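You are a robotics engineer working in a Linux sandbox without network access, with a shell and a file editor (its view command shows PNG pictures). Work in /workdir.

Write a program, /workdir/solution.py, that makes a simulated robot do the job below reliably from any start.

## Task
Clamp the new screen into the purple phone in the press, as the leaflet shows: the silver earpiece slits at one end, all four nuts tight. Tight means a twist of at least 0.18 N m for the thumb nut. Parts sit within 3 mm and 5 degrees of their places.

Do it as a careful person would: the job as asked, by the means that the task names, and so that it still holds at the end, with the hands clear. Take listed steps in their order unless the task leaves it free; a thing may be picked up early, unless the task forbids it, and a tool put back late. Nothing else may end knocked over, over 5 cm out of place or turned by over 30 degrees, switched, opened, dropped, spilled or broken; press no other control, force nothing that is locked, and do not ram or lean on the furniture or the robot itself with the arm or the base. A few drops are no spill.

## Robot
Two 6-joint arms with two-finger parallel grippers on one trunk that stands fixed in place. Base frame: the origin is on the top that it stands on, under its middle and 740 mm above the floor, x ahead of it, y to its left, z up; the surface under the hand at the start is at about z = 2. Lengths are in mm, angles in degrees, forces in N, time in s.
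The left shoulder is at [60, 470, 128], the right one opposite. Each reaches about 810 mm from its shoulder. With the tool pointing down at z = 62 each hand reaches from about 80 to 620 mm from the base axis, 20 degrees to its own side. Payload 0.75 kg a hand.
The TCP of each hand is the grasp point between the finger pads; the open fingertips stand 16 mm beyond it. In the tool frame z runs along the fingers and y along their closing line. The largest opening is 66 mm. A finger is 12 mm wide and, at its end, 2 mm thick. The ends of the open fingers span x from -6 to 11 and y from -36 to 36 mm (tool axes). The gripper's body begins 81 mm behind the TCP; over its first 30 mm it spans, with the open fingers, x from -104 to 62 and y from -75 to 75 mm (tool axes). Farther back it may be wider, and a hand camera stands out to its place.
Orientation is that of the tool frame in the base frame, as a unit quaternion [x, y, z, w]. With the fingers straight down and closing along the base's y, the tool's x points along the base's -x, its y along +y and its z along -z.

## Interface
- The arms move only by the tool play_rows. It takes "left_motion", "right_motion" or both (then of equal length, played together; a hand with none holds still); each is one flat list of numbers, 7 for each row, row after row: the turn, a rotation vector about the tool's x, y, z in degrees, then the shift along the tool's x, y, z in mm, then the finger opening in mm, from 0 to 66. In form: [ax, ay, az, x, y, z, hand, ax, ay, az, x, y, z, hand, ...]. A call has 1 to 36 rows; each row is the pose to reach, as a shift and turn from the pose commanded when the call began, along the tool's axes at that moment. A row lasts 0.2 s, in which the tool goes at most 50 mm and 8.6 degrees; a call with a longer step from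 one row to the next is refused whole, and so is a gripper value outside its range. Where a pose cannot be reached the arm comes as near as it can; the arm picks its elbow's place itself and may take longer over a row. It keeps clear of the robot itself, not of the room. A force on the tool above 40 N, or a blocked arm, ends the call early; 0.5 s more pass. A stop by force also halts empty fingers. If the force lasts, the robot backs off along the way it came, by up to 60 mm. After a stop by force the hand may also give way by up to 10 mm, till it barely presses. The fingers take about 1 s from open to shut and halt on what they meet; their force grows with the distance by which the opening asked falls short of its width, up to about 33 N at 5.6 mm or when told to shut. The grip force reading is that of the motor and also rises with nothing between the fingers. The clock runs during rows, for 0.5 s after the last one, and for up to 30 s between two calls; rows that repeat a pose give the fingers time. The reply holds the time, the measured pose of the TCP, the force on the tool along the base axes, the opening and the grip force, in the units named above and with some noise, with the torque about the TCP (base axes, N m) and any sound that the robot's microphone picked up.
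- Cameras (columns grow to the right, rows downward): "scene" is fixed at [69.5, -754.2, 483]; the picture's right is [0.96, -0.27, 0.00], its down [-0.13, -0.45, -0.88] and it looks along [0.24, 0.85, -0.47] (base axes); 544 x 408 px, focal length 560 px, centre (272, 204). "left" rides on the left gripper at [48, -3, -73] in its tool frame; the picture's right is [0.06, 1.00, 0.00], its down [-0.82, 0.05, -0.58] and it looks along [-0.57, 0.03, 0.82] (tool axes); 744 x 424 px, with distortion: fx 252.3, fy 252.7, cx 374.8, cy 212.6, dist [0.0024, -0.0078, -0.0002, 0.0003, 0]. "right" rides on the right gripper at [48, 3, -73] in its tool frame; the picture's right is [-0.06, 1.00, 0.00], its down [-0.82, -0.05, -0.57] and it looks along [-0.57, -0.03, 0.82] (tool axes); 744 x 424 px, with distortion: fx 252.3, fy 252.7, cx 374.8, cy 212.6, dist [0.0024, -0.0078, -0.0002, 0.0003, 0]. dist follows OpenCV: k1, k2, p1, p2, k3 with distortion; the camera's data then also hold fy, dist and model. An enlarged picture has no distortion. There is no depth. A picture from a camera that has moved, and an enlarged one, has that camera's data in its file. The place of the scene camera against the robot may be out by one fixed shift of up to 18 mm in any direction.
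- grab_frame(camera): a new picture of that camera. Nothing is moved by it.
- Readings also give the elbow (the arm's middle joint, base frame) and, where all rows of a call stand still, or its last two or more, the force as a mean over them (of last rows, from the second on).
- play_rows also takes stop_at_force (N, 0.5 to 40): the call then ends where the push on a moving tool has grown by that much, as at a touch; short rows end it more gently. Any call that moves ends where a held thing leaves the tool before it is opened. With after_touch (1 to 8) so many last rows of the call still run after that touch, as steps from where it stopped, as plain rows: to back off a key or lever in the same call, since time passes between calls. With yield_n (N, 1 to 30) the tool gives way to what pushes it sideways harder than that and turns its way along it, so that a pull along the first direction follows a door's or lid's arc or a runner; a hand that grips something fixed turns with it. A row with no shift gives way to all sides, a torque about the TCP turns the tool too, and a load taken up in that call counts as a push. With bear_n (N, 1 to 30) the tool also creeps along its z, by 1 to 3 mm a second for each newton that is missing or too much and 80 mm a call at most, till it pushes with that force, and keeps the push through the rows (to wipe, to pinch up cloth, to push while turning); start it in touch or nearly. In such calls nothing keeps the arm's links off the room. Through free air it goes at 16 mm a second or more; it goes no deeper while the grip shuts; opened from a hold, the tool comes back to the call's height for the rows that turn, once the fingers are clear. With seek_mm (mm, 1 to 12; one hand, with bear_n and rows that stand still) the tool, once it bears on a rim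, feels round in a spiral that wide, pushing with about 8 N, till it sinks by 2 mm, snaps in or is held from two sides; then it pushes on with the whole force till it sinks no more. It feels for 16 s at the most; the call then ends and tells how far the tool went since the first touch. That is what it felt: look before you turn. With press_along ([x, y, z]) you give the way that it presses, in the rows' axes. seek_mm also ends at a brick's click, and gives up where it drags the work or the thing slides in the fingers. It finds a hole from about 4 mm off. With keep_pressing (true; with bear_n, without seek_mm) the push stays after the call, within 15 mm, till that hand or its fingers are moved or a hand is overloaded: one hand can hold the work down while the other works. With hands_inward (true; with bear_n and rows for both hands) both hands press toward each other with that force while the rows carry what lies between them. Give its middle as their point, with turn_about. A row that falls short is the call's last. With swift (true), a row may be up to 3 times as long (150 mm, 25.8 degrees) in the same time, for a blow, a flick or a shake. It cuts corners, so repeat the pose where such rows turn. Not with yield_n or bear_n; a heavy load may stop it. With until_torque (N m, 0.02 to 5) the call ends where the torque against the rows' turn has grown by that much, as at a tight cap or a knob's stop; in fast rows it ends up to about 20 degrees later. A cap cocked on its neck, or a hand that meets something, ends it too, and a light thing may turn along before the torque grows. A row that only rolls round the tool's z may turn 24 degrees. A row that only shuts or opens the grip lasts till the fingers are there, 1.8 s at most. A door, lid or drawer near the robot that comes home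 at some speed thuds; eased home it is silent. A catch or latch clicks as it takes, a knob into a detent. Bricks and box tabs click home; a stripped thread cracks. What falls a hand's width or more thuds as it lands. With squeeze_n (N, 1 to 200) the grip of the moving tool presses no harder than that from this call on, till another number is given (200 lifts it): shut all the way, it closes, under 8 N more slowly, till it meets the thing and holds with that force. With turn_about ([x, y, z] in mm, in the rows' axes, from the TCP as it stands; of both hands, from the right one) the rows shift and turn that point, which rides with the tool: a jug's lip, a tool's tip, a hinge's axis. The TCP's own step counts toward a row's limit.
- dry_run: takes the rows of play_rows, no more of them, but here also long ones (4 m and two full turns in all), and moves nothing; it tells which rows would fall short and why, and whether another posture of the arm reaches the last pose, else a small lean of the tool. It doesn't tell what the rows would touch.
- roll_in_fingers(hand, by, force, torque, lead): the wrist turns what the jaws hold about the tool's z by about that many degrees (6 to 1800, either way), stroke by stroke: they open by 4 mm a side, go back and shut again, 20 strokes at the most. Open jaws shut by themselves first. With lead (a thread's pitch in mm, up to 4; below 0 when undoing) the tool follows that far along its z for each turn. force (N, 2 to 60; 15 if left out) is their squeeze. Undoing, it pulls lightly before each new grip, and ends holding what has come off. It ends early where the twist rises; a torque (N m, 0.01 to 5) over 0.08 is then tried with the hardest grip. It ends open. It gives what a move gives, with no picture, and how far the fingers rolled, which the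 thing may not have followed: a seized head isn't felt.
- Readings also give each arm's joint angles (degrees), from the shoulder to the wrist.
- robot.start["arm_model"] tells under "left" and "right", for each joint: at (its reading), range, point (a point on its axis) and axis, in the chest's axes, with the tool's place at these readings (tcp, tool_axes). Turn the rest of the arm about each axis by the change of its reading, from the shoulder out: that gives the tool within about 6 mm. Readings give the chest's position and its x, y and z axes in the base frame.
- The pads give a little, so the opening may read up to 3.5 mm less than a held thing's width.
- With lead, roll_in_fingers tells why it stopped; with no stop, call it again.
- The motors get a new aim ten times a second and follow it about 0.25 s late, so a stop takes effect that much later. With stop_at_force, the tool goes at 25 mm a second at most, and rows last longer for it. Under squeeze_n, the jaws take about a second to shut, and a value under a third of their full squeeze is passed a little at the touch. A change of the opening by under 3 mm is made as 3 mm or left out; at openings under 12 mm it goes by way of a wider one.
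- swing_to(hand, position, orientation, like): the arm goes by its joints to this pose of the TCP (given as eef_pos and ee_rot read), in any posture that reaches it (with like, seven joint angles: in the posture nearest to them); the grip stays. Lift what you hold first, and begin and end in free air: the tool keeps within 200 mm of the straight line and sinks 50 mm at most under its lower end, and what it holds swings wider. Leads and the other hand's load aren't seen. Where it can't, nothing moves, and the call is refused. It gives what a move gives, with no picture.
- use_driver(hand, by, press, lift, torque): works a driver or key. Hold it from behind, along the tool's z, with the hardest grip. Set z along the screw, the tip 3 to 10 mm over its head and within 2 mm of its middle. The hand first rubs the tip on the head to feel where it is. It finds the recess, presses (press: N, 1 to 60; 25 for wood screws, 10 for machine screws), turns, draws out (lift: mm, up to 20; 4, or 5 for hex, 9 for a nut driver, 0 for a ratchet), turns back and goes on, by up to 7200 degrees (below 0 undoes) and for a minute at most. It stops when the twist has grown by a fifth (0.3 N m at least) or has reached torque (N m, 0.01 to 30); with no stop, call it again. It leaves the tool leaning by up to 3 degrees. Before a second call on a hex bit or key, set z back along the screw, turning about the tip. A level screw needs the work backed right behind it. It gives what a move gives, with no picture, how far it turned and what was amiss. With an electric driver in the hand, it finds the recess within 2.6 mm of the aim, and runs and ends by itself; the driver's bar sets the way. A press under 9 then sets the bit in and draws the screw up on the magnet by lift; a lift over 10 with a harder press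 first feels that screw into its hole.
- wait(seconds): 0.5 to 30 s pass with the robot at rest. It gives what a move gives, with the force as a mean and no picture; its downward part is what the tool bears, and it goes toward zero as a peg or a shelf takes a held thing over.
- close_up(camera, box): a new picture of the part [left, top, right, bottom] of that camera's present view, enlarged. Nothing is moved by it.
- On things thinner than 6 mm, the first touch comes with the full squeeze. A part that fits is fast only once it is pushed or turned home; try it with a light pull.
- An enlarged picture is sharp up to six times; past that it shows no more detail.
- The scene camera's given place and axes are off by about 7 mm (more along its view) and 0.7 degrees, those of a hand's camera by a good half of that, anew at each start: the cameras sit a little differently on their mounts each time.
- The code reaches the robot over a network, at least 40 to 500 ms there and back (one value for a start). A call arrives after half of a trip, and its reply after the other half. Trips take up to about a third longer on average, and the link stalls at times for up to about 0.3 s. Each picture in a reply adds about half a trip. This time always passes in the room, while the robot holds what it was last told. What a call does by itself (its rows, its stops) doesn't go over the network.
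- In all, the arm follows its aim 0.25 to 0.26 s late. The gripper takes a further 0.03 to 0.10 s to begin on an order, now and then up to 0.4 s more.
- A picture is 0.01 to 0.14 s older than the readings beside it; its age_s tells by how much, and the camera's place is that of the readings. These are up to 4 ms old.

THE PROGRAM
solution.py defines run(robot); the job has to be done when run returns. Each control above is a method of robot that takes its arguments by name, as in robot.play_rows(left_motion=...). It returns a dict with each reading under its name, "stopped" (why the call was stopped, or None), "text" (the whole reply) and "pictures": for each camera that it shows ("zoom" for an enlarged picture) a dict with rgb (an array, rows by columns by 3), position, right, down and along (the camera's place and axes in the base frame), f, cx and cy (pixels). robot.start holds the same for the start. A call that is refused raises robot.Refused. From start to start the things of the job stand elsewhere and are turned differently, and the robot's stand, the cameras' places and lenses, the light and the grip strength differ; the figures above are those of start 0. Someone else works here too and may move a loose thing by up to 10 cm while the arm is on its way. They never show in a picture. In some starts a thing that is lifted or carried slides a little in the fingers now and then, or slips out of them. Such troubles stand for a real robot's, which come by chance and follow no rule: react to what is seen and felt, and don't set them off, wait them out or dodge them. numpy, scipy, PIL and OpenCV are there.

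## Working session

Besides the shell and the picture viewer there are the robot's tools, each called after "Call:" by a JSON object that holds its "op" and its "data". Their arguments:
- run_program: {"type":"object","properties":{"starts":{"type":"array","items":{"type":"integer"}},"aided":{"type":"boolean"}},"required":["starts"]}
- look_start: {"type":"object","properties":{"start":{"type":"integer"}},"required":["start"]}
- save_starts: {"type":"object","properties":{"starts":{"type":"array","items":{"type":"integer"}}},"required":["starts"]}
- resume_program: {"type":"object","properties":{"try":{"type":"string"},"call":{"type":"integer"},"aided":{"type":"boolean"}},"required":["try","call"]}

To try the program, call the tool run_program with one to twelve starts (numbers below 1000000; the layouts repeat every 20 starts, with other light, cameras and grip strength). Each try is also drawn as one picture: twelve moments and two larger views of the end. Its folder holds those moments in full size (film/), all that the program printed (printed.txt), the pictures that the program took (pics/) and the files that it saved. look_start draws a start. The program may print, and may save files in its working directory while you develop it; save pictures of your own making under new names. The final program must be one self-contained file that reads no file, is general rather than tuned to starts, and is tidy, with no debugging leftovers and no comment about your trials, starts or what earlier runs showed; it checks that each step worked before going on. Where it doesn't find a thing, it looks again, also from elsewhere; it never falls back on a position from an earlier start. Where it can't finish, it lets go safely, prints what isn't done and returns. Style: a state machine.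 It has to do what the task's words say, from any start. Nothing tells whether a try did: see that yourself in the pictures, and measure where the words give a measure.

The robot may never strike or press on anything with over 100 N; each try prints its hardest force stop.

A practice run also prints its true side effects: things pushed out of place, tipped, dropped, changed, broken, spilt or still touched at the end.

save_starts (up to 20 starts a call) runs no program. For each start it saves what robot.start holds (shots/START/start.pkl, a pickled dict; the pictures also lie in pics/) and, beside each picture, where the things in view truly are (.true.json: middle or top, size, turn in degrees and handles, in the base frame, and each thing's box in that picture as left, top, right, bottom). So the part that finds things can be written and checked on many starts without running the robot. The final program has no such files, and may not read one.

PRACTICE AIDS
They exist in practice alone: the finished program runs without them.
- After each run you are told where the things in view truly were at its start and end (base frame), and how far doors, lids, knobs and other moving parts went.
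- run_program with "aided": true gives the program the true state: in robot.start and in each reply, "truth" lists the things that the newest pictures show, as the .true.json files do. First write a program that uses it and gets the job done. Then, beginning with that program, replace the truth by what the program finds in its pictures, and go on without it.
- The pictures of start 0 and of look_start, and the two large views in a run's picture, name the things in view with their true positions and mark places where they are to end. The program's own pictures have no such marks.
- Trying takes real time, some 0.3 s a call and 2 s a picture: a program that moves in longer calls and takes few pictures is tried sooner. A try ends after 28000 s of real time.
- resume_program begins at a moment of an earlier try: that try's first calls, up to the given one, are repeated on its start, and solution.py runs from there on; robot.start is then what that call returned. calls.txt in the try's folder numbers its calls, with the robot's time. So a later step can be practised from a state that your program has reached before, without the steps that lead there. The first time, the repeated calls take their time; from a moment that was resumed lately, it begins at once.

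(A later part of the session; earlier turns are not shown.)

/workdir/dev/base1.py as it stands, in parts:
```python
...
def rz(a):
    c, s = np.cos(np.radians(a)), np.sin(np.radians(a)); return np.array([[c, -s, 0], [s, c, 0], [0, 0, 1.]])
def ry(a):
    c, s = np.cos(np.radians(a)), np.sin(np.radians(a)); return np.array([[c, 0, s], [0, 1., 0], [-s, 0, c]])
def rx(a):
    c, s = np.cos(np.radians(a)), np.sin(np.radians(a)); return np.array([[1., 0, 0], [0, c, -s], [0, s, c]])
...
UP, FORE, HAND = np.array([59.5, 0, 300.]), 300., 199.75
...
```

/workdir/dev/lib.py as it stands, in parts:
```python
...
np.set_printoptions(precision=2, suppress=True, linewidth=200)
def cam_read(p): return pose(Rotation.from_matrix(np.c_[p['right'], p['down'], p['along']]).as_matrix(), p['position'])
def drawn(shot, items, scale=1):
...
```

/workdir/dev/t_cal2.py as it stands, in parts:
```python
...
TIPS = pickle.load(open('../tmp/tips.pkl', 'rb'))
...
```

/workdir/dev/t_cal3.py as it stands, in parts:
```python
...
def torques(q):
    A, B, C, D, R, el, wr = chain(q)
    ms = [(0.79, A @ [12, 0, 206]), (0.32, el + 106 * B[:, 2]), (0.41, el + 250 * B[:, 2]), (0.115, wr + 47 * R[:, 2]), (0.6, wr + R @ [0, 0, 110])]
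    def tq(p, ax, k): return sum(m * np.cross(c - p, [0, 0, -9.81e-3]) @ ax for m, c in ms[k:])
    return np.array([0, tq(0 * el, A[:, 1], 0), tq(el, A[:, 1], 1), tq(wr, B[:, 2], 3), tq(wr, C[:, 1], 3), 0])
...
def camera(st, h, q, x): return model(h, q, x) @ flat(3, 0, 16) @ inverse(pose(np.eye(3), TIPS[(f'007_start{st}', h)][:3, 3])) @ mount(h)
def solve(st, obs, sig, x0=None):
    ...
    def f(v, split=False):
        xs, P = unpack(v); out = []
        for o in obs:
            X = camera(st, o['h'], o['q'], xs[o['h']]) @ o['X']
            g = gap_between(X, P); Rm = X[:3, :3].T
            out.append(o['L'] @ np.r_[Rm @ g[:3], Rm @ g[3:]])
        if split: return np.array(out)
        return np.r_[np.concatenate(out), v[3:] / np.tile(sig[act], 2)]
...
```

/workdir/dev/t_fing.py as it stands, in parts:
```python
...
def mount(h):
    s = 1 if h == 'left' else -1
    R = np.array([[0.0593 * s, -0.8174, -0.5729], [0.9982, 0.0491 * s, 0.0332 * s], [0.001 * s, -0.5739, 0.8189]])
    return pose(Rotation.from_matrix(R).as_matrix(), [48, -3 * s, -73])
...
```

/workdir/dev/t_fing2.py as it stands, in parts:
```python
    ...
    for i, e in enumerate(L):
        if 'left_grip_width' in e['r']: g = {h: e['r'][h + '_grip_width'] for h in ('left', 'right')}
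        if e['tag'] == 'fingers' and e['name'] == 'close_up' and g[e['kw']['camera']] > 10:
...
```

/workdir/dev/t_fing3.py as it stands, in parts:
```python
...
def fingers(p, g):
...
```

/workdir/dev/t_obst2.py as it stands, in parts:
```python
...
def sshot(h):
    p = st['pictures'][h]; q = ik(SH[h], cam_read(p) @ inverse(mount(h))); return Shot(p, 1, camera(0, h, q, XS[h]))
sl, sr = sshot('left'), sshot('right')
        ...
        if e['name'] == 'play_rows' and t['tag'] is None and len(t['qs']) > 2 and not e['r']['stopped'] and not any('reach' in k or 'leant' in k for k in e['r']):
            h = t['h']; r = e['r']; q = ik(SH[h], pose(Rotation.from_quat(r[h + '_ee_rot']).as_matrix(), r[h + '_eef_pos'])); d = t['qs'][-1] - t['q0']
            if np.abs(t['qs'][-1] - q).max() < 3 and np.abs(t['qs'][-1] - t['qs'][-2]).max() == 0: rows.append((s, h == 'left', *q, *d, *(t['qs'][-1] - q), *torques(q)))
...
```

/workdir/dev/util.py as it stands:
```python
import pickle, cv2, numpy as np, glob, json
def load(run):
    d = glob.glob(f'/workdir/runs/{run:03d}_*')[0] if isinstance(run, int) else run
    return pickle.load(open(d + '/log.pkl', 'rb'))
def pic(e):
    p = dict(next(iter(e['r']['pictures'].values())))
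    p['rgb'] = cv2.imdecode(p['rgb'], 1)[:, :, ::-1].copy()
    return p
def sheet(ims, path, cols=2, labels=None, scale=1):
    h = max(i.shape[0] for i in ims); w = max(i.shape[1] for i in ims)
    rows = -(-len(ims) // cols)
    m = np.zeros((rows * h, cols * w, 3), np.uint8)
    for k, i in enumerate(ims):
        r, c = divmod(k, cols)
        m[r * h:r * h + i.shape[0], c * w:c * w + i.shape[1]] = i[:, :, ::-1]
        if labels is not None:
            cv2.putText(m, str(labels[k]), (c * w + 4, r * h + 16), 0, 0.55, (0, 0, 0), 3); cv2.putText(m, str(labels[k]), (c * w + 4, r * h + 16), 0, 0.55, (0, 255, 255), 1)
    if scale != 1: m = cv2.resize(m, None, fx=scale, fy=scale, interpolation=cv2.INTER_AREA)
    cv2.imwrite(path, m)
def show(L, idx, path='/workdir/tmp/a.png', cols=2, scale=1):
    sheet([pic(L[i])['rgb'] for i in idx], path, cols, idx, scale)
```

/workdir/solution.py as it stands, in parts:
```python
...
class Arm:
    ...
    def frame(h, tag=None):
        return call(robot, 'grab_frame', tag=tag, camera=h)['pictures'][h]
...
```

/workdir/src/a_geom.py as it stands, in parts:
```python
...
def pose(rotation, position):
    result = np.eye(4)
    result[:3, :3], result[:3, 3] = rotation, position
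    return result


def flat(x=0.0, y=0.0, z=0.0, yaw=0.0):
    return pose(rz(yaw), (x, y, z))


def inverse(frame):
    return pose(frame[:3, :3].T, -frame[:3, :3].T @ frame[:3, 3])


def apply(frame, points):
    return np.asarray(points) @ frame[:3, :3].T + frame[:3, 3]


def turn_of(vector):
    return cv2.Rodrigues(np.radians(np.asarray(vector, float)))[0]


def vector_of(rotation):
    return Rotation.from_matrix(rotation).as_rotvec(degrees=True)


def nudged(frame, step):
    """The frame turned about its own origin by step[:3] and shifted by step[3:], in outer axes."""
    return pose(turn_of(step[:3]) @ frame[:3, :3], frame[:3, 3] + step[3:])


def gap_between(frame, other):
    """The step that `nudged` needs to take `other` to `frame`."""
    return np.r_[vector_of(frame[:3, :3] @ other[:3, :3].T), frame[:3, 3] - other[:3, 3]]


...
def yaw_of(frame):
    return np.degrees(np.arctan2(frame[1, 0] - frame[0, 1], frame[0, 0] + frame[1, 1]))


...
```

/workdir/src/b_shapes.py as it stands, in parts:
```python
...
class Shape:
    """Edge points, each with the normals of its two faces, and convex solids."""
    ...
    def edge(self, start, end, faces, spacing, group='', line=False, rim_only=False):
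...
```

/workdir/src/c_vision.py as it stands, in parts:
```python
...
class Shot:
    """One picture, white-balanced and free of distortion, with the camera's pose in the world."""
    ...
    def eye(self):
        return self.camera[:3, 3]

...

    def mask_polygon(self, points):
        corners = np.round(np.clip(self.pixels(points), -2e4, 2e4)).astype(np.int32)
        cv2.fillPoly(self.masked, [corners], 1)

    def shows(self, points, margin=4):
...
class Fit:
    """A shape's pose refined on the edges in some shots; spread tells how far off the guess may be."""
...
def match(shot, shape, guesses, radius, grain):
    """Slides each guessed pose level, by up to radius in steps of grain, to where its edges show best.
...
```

View /workdir/tmp/a.png

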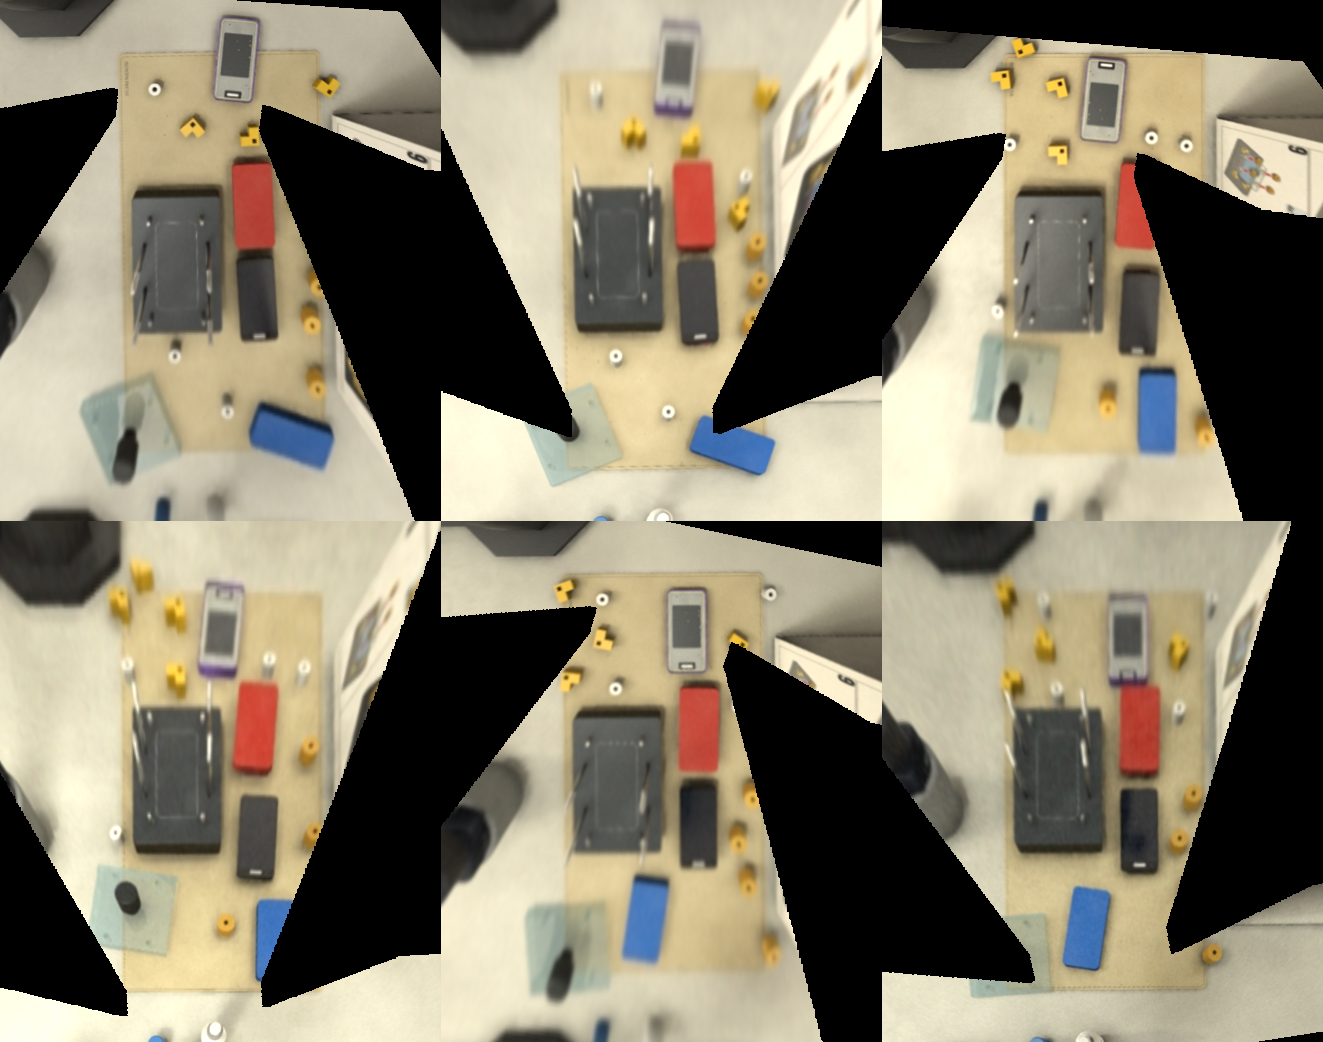

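```bash
cd /workdir/src; cat > d_arm.py <<'E'
# ---------------------------------------------------------------------------------------------
# The arms. A hand's frame has the tool's axes and lies on the roll axis, level with the fingertips.
# ---------------------------------------------------------------------------------------------

UPPER_ARM, FOREARM, WRIST = np.array([59.5, 0.0, 300.0]), 300.0, 199.75
TIP_BEYOND, TIP_ASIDE, WIDEST = 17.2, 4.2, 66.0
JOINT_LOW, JOINT_HIGH = np.array([-120, -90, 20, -80, 12, -172]), np.array([120, 66, 172, 80, 122, 172])
JOINT_LEVER = np.radians([450, 450, 400, 217, 217, 60])
JOINT_FRICTION = np.array([0.27, 0.6, 0.45, 0.3, 0.2, 0.3])
JOINT_SAG = np.array([0, 0.216, 0.25, 0.3, 0.3, 0])

# What the readings miss: joint offsets, bending under weight, the hand's turn and shift, the base's tilt.
ERROR_SPREAD = np.r_[1.2, 1.2, 1.2, 2.5, 2.5, 2.5, 0.1, 0.1, 0.3, 0.3, 0.4, 0.4, 0.4, 1.2, 1.2, 1.2, 0.3, 0.3]


class Setback(Exception):
    """A step did not work out, and has to be begun anew."""


def tool_at(q):
    """The TCP's pose, from the shoulder, at the joint angles q."""
    upper = rz(q[0]) @ ry(q[1])
    fore = upper @ ry(q[2])
    axes = fore @ rz(q[3]) @ ry(q[4]) @ rz(q[5])
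    return pose(axes, upper @ UPPER_ARM + FOREARM * fore[:, 2] + WRIST * axes[:, 2])


def joints_at(tool):
    """The elbow-up joint angles for a TCP pose; out of reach, the elbow comes out straight."""
    wrist, upper = tool[:3, 3] - WRIST * tool[:3, 2], np.linalg.norm(UPPER_ARM)
    bend = np.arccos(np.clip((wrist @ wrist - upper ** 2 - FOREARM ** 2) / (2 * upper * FOREARM), -1, 1))
    crank = np.arctan2(UPPER_ARM[0], UPPER_ARM[2])
    rise = np.arctan2(np.hypot(*wrist[:2]), wrist[2]) - np.arctan2(np.sin(bend), upper / FOREARM + np.cos(bend))
    q = np.degrees([np.arctan2(wrist[1], wrist[0]), rise - crank, bend + crank])
    rest = (rz(q[0]) @ ry(q[1] + q[2])).T @ tool[:3, :3]
    pitch = np.arccos(np.clip(rest[2, 2], -1, 1))
    return np.r_[q, np.degrees([np.arctan2(rest[1, 2], rest[0, 2]), pitch, np.arctan2(rest[2, 1], -rest[2, 0])])]


def weight_torques(q):
    """The torque in N m that the arm's weight puts on each joint."""
    (s1, sf, s3, s4), (c1, cf, c3, c4) = (f(np.radians([q[1], q[1] + q[2], q[3], q[4]])) for f in (np.sin, np.cos))
    elbow = 3.44 * sf + 0.7 * (cf * c3 * s4 + sf * c4)
    return np.array([0, 0.94 * c1 + 5.85 * s1 + elbow, elbow, -0.7 * sf * s3 * s4, 0.7 * (sf * c3 * c4 + cf * s4), 0])


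def read_camera(picture):
    axes = np.c_[picture['right'], picture['down'], picture['along']]
    return pose(Rotation.from_matrix(axes).as_matrix(), picture['position'])


def finger_edges(gap):
    """The fingers' edges that the hand's own camera sees, in the hand's frame."""
    shape, faces = Shape(), (-UP, -UP)
    for side in (1, -1):
        def spot(x, y, z=0.0):
            return np.array([TIP_ASIDE + x, side * (gap / 2 + y), z])
        shape.edge(spot(4.2, -0.065), spot(-4.2, -0.065), faces, 0.8)
        shape.edge(spot(-5.5, 0, -1.5), spot(-17.33, 3.31, -34), faces, 2.0)
        shape.edge(spot(5.23, 2.28, -1.5), spot(9.35, 12.95, -24), faces, 1.5)
    return shape


class Arm:
    """One arm with its gripper and camera, moved by what is known of its errors and its joints' friction."""

    def __init__(self, robot, name):
        self.robot, self.name = robot, name
        self.side = side = 1 if name == 'left' else -1
        self.shoulder = np.array([60.0, 470.0 * side, 128.0])
        axes = [[0.0593 * side, -0.8174, -0.5729], [0.9982, 0.0491 * side, 0.0332 * side], [0, -0.5739, 0.8189]]
        self.mount = pose(Rotation.from_matrix(axes).as_matrix(), (48, -3 * side, -73))
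        self.lens = flat(z=-TIP_BEYOND) @ self.mount
        picture = robot.start['pictures'][name]
        self.focal, self.centre = picture['f'], np.array([picture['cx'], picture['cy']])
        self.half_size = np.array(picture['rgb'].shape[1::-1]) / 2
        self.gain = np.full(3, 170.0 / np.percentile(picture['rgb'], 75))
        self.errors = np.zeros(len(ERROR_SPREAD))
        self.bias, self.friction = np.zeros(6), JOINT_FRICTION.copy()
        self.read(robot.start)
        self.opening, self.aim = WIDEST, None

    # The model

    def fixings(self, errors):
        base = pose(turn_of((*errors[16:18], 0)), self.shoulder)
        return base, pose(turn_of(errors[10:13]), errors[13:16] + TIP_BEYOND * UP)

    def hand_at(self, q, errors=None):
        errors = self.errors if errors is None else errors
        base, tips = self.fixings(errors)
        return base @ tool_at(q + errors[:6] + np.r_[0, errors[6:10], 0] * weight_torques(q)) @ tips

    def joints_for(self, hand):
        base, tips = self.fixings(self.errors)
        q = joints_at(inverse(base) @ hand @ inverse(tips)) - self.errors[:6]
        return q - np.r_[0, self.errors[6:10], 0] * weight_torques(q)

    def reaches(self, hand):
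        q = self.joints_for(hand)
        return ((q > JOINT_LOW) & (q < JOINT_HIGH)).all() and q[2] + self.errors[2] > 15

    @property
    def hand(self):
        return self.hand_at(self.q)

    def read(self, reply):
        axes = Rotation.from_quat(reply[self.name + '_ee_rot']).as_matrix()
        self.q = joints_at(pose(axes, reply[self.name + '_eef_pos'] - self.shoulder))
        self.width = reply[self.name + '_grip_width']
        return reply

    # Moves

    def resting_aim(self, q):
        """The command under which no joint is urged away from q."""
        return q + self.bias - JOINT_SAG * weight_torques(q)

    def take_aim(self):
        """Commands the present pose anew, so that the pose which rows start from is known."""
        aim = self.resting_aim(self.q)
        tool = flat(*self.shoulder) @ tool_at(aim)
        turn = Rotation.from_matrix(tool[:3, :3]).as_quat()
        self.read(self.robot.swing_to(hand=self.name, position=tool[:3, 3].tolist(), orientation=turn.tolist()))
        self.aim = aim

    def play(self, aims, **options):
        """Commands the joint angles one after the other, a row each."""
        if self.aim is None:
            self.take_aim()
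        steps = [self.aim]
        for aim in aims:
            leap = np.abs(gap_between(tool_at(aim), tool_at(steps[-1])))
            parts = int(max(np.linalg.norm(leap[:3]) / 8, np.linalg.norm(leap[3:]) / 46)) + 1
            steps += list(np.linspace(steps[-1], aim, parts + 1)[1:])
        for first in range(1, len(steps), 36):
            shifts = [inverse(tool_at(self.aim)) @ tool_at(aim) for aim in steps[first:first + 36]]
            rows = np.concatenate([np.r_[vector_of(shift[:3, :3]), shift[:3, 3], self.opening] for shift in shifts])
            reply = self.read(self.robot.play_rows(**{self.name + '_motion': rows.tolist()}, **options))
            self.aim = steps[first + len(shifts) - 1]
            if reply['stopped']:
                self.aim = None
                raise Setback(f'the {self.name} arm was stopped: {reply["stopped"]}')

    def follow(self, path, free=True):
        """Leads the joints along a path against their friction; in free air it learns from the miss."""
        moving = np.abs(np.array(path) - self.q).max(0) * JOINT_LEVER > 0.2
        path = np.where(moving, path, self.q)
        ways = np.sign(np.diff(path, axis=0, prepend=[self.q]))
        aims = [self.resting_aim(q) + way * self.friction for q, way in zip(path, ways)]
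        self.play(aims + 2 * aims[-1:] + [self.resting_aim(path[-1])])
        if free:
            miss = np.clip(path[-1] - self.q, -0.4, 0.4) * moving
            self.bias += 0.35 * miss
            self.friction = np.clip(self.friction + 0.2 * miss * ways[-1], 0.3 * JOINT_FRICTION, 2 * JOINT_FRICTION)

    def straight(self, start, end, pace):
        """The joint path of a straight move between two hand poses, pace mm a row."""
        gap = gap_between(end, start)
        rows = int(max(np.linalg.norm(gap[:3]) / 6, np.linalg.norm(gap[3:]) / pace)) + 1
        return [self.joints_for(nudged(start, gap * share)) for share in np.arange(1, rows + 1) / rows]

    def move(self, hand, pace=15.0, free=True):
        if not self.reaches(hand):
            raise Setback(f'the {self.name} arm cannot reach a pose')
        self.follow(self.straight(self.hand, hand, pace), free)

    def settle(self, hand, within, tries=6):
        """Moves to a pose, and corrects the miss until it is small (in mm, a degree counting as one)."""
        for _ in range(tries):
            if np.linalg.norm(gap_between(hand, self.hand) * (0.6, 0.6, 1, 1, 1, 0.5)) < within:
                break
            self.move(hand)

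    def rest(self, rows=1, **options):
        self.play([self.resting_aim(self.q)] * rows, **options)

    def set_fingers(self, opening, **options):
        self.opening = min(opening, WIDEST)
        self.rest(**options)

    # Pictures

    def shoot(self, points=None, gap=None):
        """A picture from the hand's camera, enlarged round some points if given; gap is that of the fingers."""
        if points is None:
            picture = self.robot.grab_frame(camera=self.name)['pictures'][self.name]
        else:
            local = apply(inverse(self.hand @ self.lens), points)
            pixels = self.focal * local[:, :2] / np.maximum(local[:, 2:], 20) + self.centre
            low, high = (np.clip(end, 0, 2 * self.half_size) for end in (pixels.min(0), pixels.max(0)))
            half = np.clip(max((high - low) / 2 / self.half_size), 1 / 5, 0.99) * self.half_size
            middle = np.clip((low + high) / 2, half, 2 * self.half_size - half)
            box = np.r_[middle - half, middle + half].clip(0).tolist()
            picture = self.robot.close_up(camera=self.name, box=box)['pictures']['zoom']
        self.q = joints_at(flat(*-self.shoulder) @ read_camera(picture) @ inverse(self.mount))
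        shot = Shot(picture, self.gain, self.hand @ self.lens)
        if gap != 0:
            self.mask_fingers(shot, self.width if gap is None else gap)
        return shot

    def mask_fingers(self, shot, gap):
        outline = np.array([(6, -0.8, 1), (-6, -0.8, 1), (-20.6, 3.2, -40), (13.3, 21.4, -40), (13.3, 50, -40), (6, 2.4, 1)])
        for side in (1, -1):
            corners = apply(self.hand, (outline + (TIP_ASIDE, gap / 2, 0)) * (1, side, 1))
            near, far, inner, knee, wide, outer = shot.pixels(corners)
            down, out = 12 * (inner - far), 12 * (wide - knee)
            shot.mask([near, far, far + down, knee + out + down, knee + out, knee, outer])

    def find_fingers(self):
        """Finds where the camera truly sits against the fingertips. Returns whether they were seen well."""
        shape = finger_edges(self.width)
        shot = self.shoot(apply(self.hand, [(0, y, z) for y in (-45, 45) for z in (-20, 20)]), gap=0)
        shot.camera = flat() @ pose(rx(180), (0, 0, 0)) @ self.lens
        guesses = [pose(rx(180), shot.camera[:3, 2] * depth) for depth in np.arange(-24, 25, 1.5)]
        fits = [Fit([shot], shape, guess, (0.1, 0.1, 0.1, 9, 9, 9))
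                for _, guess in match(shot, shape, guesses, 14, 0.5)[:4]]
        best = max(fits, key=lambda fit: fit.count)
        if best.quality > 0.6:
            self.lens = flat(*-(rx(180) @ best.frame[:3, 3])) @ self.lens
        return best.quality > 0.6


def calibrate(arms, sightings, press):
    """Solves for the arms' errors and the press's pose, so that all sightings of the press agree.

    A sighting is (arm, joint angles, the press's pose in the camera's frame, weights of its six misfits).
    """
    count = len(ERROR_SPREAD)

    def unpack(values):
        errors = {arm.name: values[3 + k * count:3 + (k + 1) * count] for k, arm in enumerate(arms)}
        return flat(*values[:2], press[2, 3], values[2]), errors

    def misfits(values):
        guess, errors = unpack(values)
        return np.concatenate([weights @ gap_between(arm.hand_at(q, errors[arm.name]) @ arm.lens @ seen, guess)
                               for arm, q, seen, weights in sightings])

    values = np.concatenate([[*press[:2, 3], yaw_of(press)]] + [arm.errors for arm in arms])
    prior = np.r_[np.zeros(3), np.tile(ERROR_SPREAD, len(arms)) ** -2]
    for sweep in range(4):
        misfit = misfits(values)
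        slopes = np.array([misfits(values + 1e-4 * step) - misfit for step in np.eye(len(values))]).T / 1e-4
        size = np.linalg.norm(misfit.reshape(-1, 6), axis=1)
        trust = np.repeat(1 / (1 + (size / 4) ** 2 * (sweep > 1)), 6)
        normal = slopes.T @ (trust[:, None] * slopes) + np.diag(prior)
        values = values - np.linalg.solve(normal, slopes.T @ (trust * misfit) + prior * values)
    press, errors = unpack(values)
    for arm in arms:
        arm.errors = errors[arm.name]
    return press
E
python3 - <<'E'
import re
s=open('/workdir/src/c_vision.py').read()
s=s.replace('''    def mask_polygon(self, points):
        corners = np.round(np.clip(self.pixels(points), -2e4, 2e4)).astype(np.int32)
        cv2.fillPoly(self.masked, [corners], 1)
''','''    def mask(self, corners):
        cv2.fillPoly(self.masked, [np.round(np.clip(corners, -2e4, 2e4)).astype(np.int32)], 1)
''')
open('/workdir/src/c_vision.py','w').write(s)
E
cd ../dev; cat > t_arm.py <<'E'
from t_cal3 import *
import lib
for q in ([10,20,80,15,70,30],[0,-30,140,-20,50,0]): print(torques(np.array(q,float)), weight_torques(np.array(q,float)), joints_at(tool_at(q)))
class R: pass
for st in (0,1,3,6,7,12):
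    L = load(f'../runs/007_start{st}'); rob=R(); rob.start=pickle.load(open(f'../shots/{st}/start.pkl','rb')); g={}
    for i,e in enumerate(L):
        if 'left_grip_width' in e['r']: last=e['r']
        if e['tag']=='fingers' and e['name']=='close_up':
            h=e['kw']['camera']; a=Arm(rob,h); a.read(last); p=pic(e); rob.close_up=lambda camera,box: (dict(pictures=dict(zoom=p)), setattr(rob,'box',box))[0]
            ok=a.find_fingers(); ref=flat(4.2,0,0)@inverse(pose(np.eye(3),TIPS[(f'007_start{st}',h)][:3,3]))@mount(h)
            print(st,h,round(a.width),ok,gap_between(a.lens,ref),np.round(rob.box))
E
python3 t_arm.py
```

```text
[ 0.    6.4   3.52 -0.17  0.11  0.  ] [ 0.    6.4   3.51 -0.17  0.11  0.  ] [10. 20. 80. 15. 70. 30.]
[0.   1.37 3.49 0.17 0.21 0.  ] [0.   1.37 3.48 0.17 0.21 0.  ] [  0. -30. 140. -20.  50.   0.]
0 left 66 True [-0.03  0.   -0.   -0.01 -0.04 -0.09] [240. 110. 506. 262.]
0 left 30 True [-0.03  0.   -0.    0.01 -0.02 -0.22] [240. 110. 506. 262.]
0 right 66 True [ 0.03  0.    0.    0.04  0.02 -0.14] [243. 110. 510. 262.]
0 right 30 True [ 0.03  0.    0.    0.11  0.03 -0.24] [243. 110. 510. 262.]
1 left 66 True [-0.03  0.   -0.    0.08 -0.07 -0.19] [240. 110. 506. 262.]
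1 left 30 True [-0.03  0.   -0.    0.07 -0.04 -0.06] [240. 110. 506. 262.]
1 right 66 True [ 0.03  0.    0.   -0.04 -0.02 -0.18] [243. 110. 510. 262.]
1 right 30 True [ 0.03  0.    0.   -0.11  0.03 -0.1 ] [243. 110. 510. 262.]
3 left 66 True [-0.03  0.   -0.    0.14  0.01 -0.08] [240. 110. 506. 262.]
3 left 30 True [-0.03  0.   -0.    0.05 -0.   -0.21] [240. 110. 506. 262.]
3 right 66 True [ 0.03  0.    0.    0.12 -0.02 -0.16] [243. 110. 510. 262.]
3 right 30 True [ 0.03  0.    0.    0.23  0.04 -0.22] [243. 110. 510. 262.]
6 left 66 True [-0.03  0.   -0.    0.12 -0.03 -0.11] [240. 110. 506. 262.]
6 left 30 True [-0.03  0.   -0.    0.21 -0.06 -0.14] [240. 110. 506. 262.]
6 right 66 False [ 0.03  0.    0.   -2.35  4.34 -1.81] [243. 110. 510. 262.]
6 right 30 True [ 0.03  0.    0.    0.14  0.05 -0.28] [243. 110. 510. 262.]
7 left 66 True [-0.03  0.   -0.   -0.02 -0.08 -0.11] [240. 110. 506. 262.]
7 left 30 True [-0.03  0.   -0.    0.03  0.   -0.29] [240. 110. 506. 262.]
7 right 66 True [ 0.03  0.    0.    0.09 -0.1  -0.19] [243. 110. 510. 262.]
7 right 30 True [ 0.03  0.    0.    0.24  0.07 -0.44] [243. 110. 510. 262.]
12 left 66 True [-0.03  0.   -0.    0.06 -0.07 -0.14] [240. 110. 506. 262.]
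12 left 30 True [-0.03  0.   -0.    0.17 -0.12 -0.39] [240. 110. 506. 262.]
12 right 66 True [ 0.03  0.    0.    0.01  0.04 -0.12] [243. 110. 510. 262.]
12 right 30 True [ 0.03  0.    0.    0.1   0.05 -0.36] [243. 110. 510. 262.]
```

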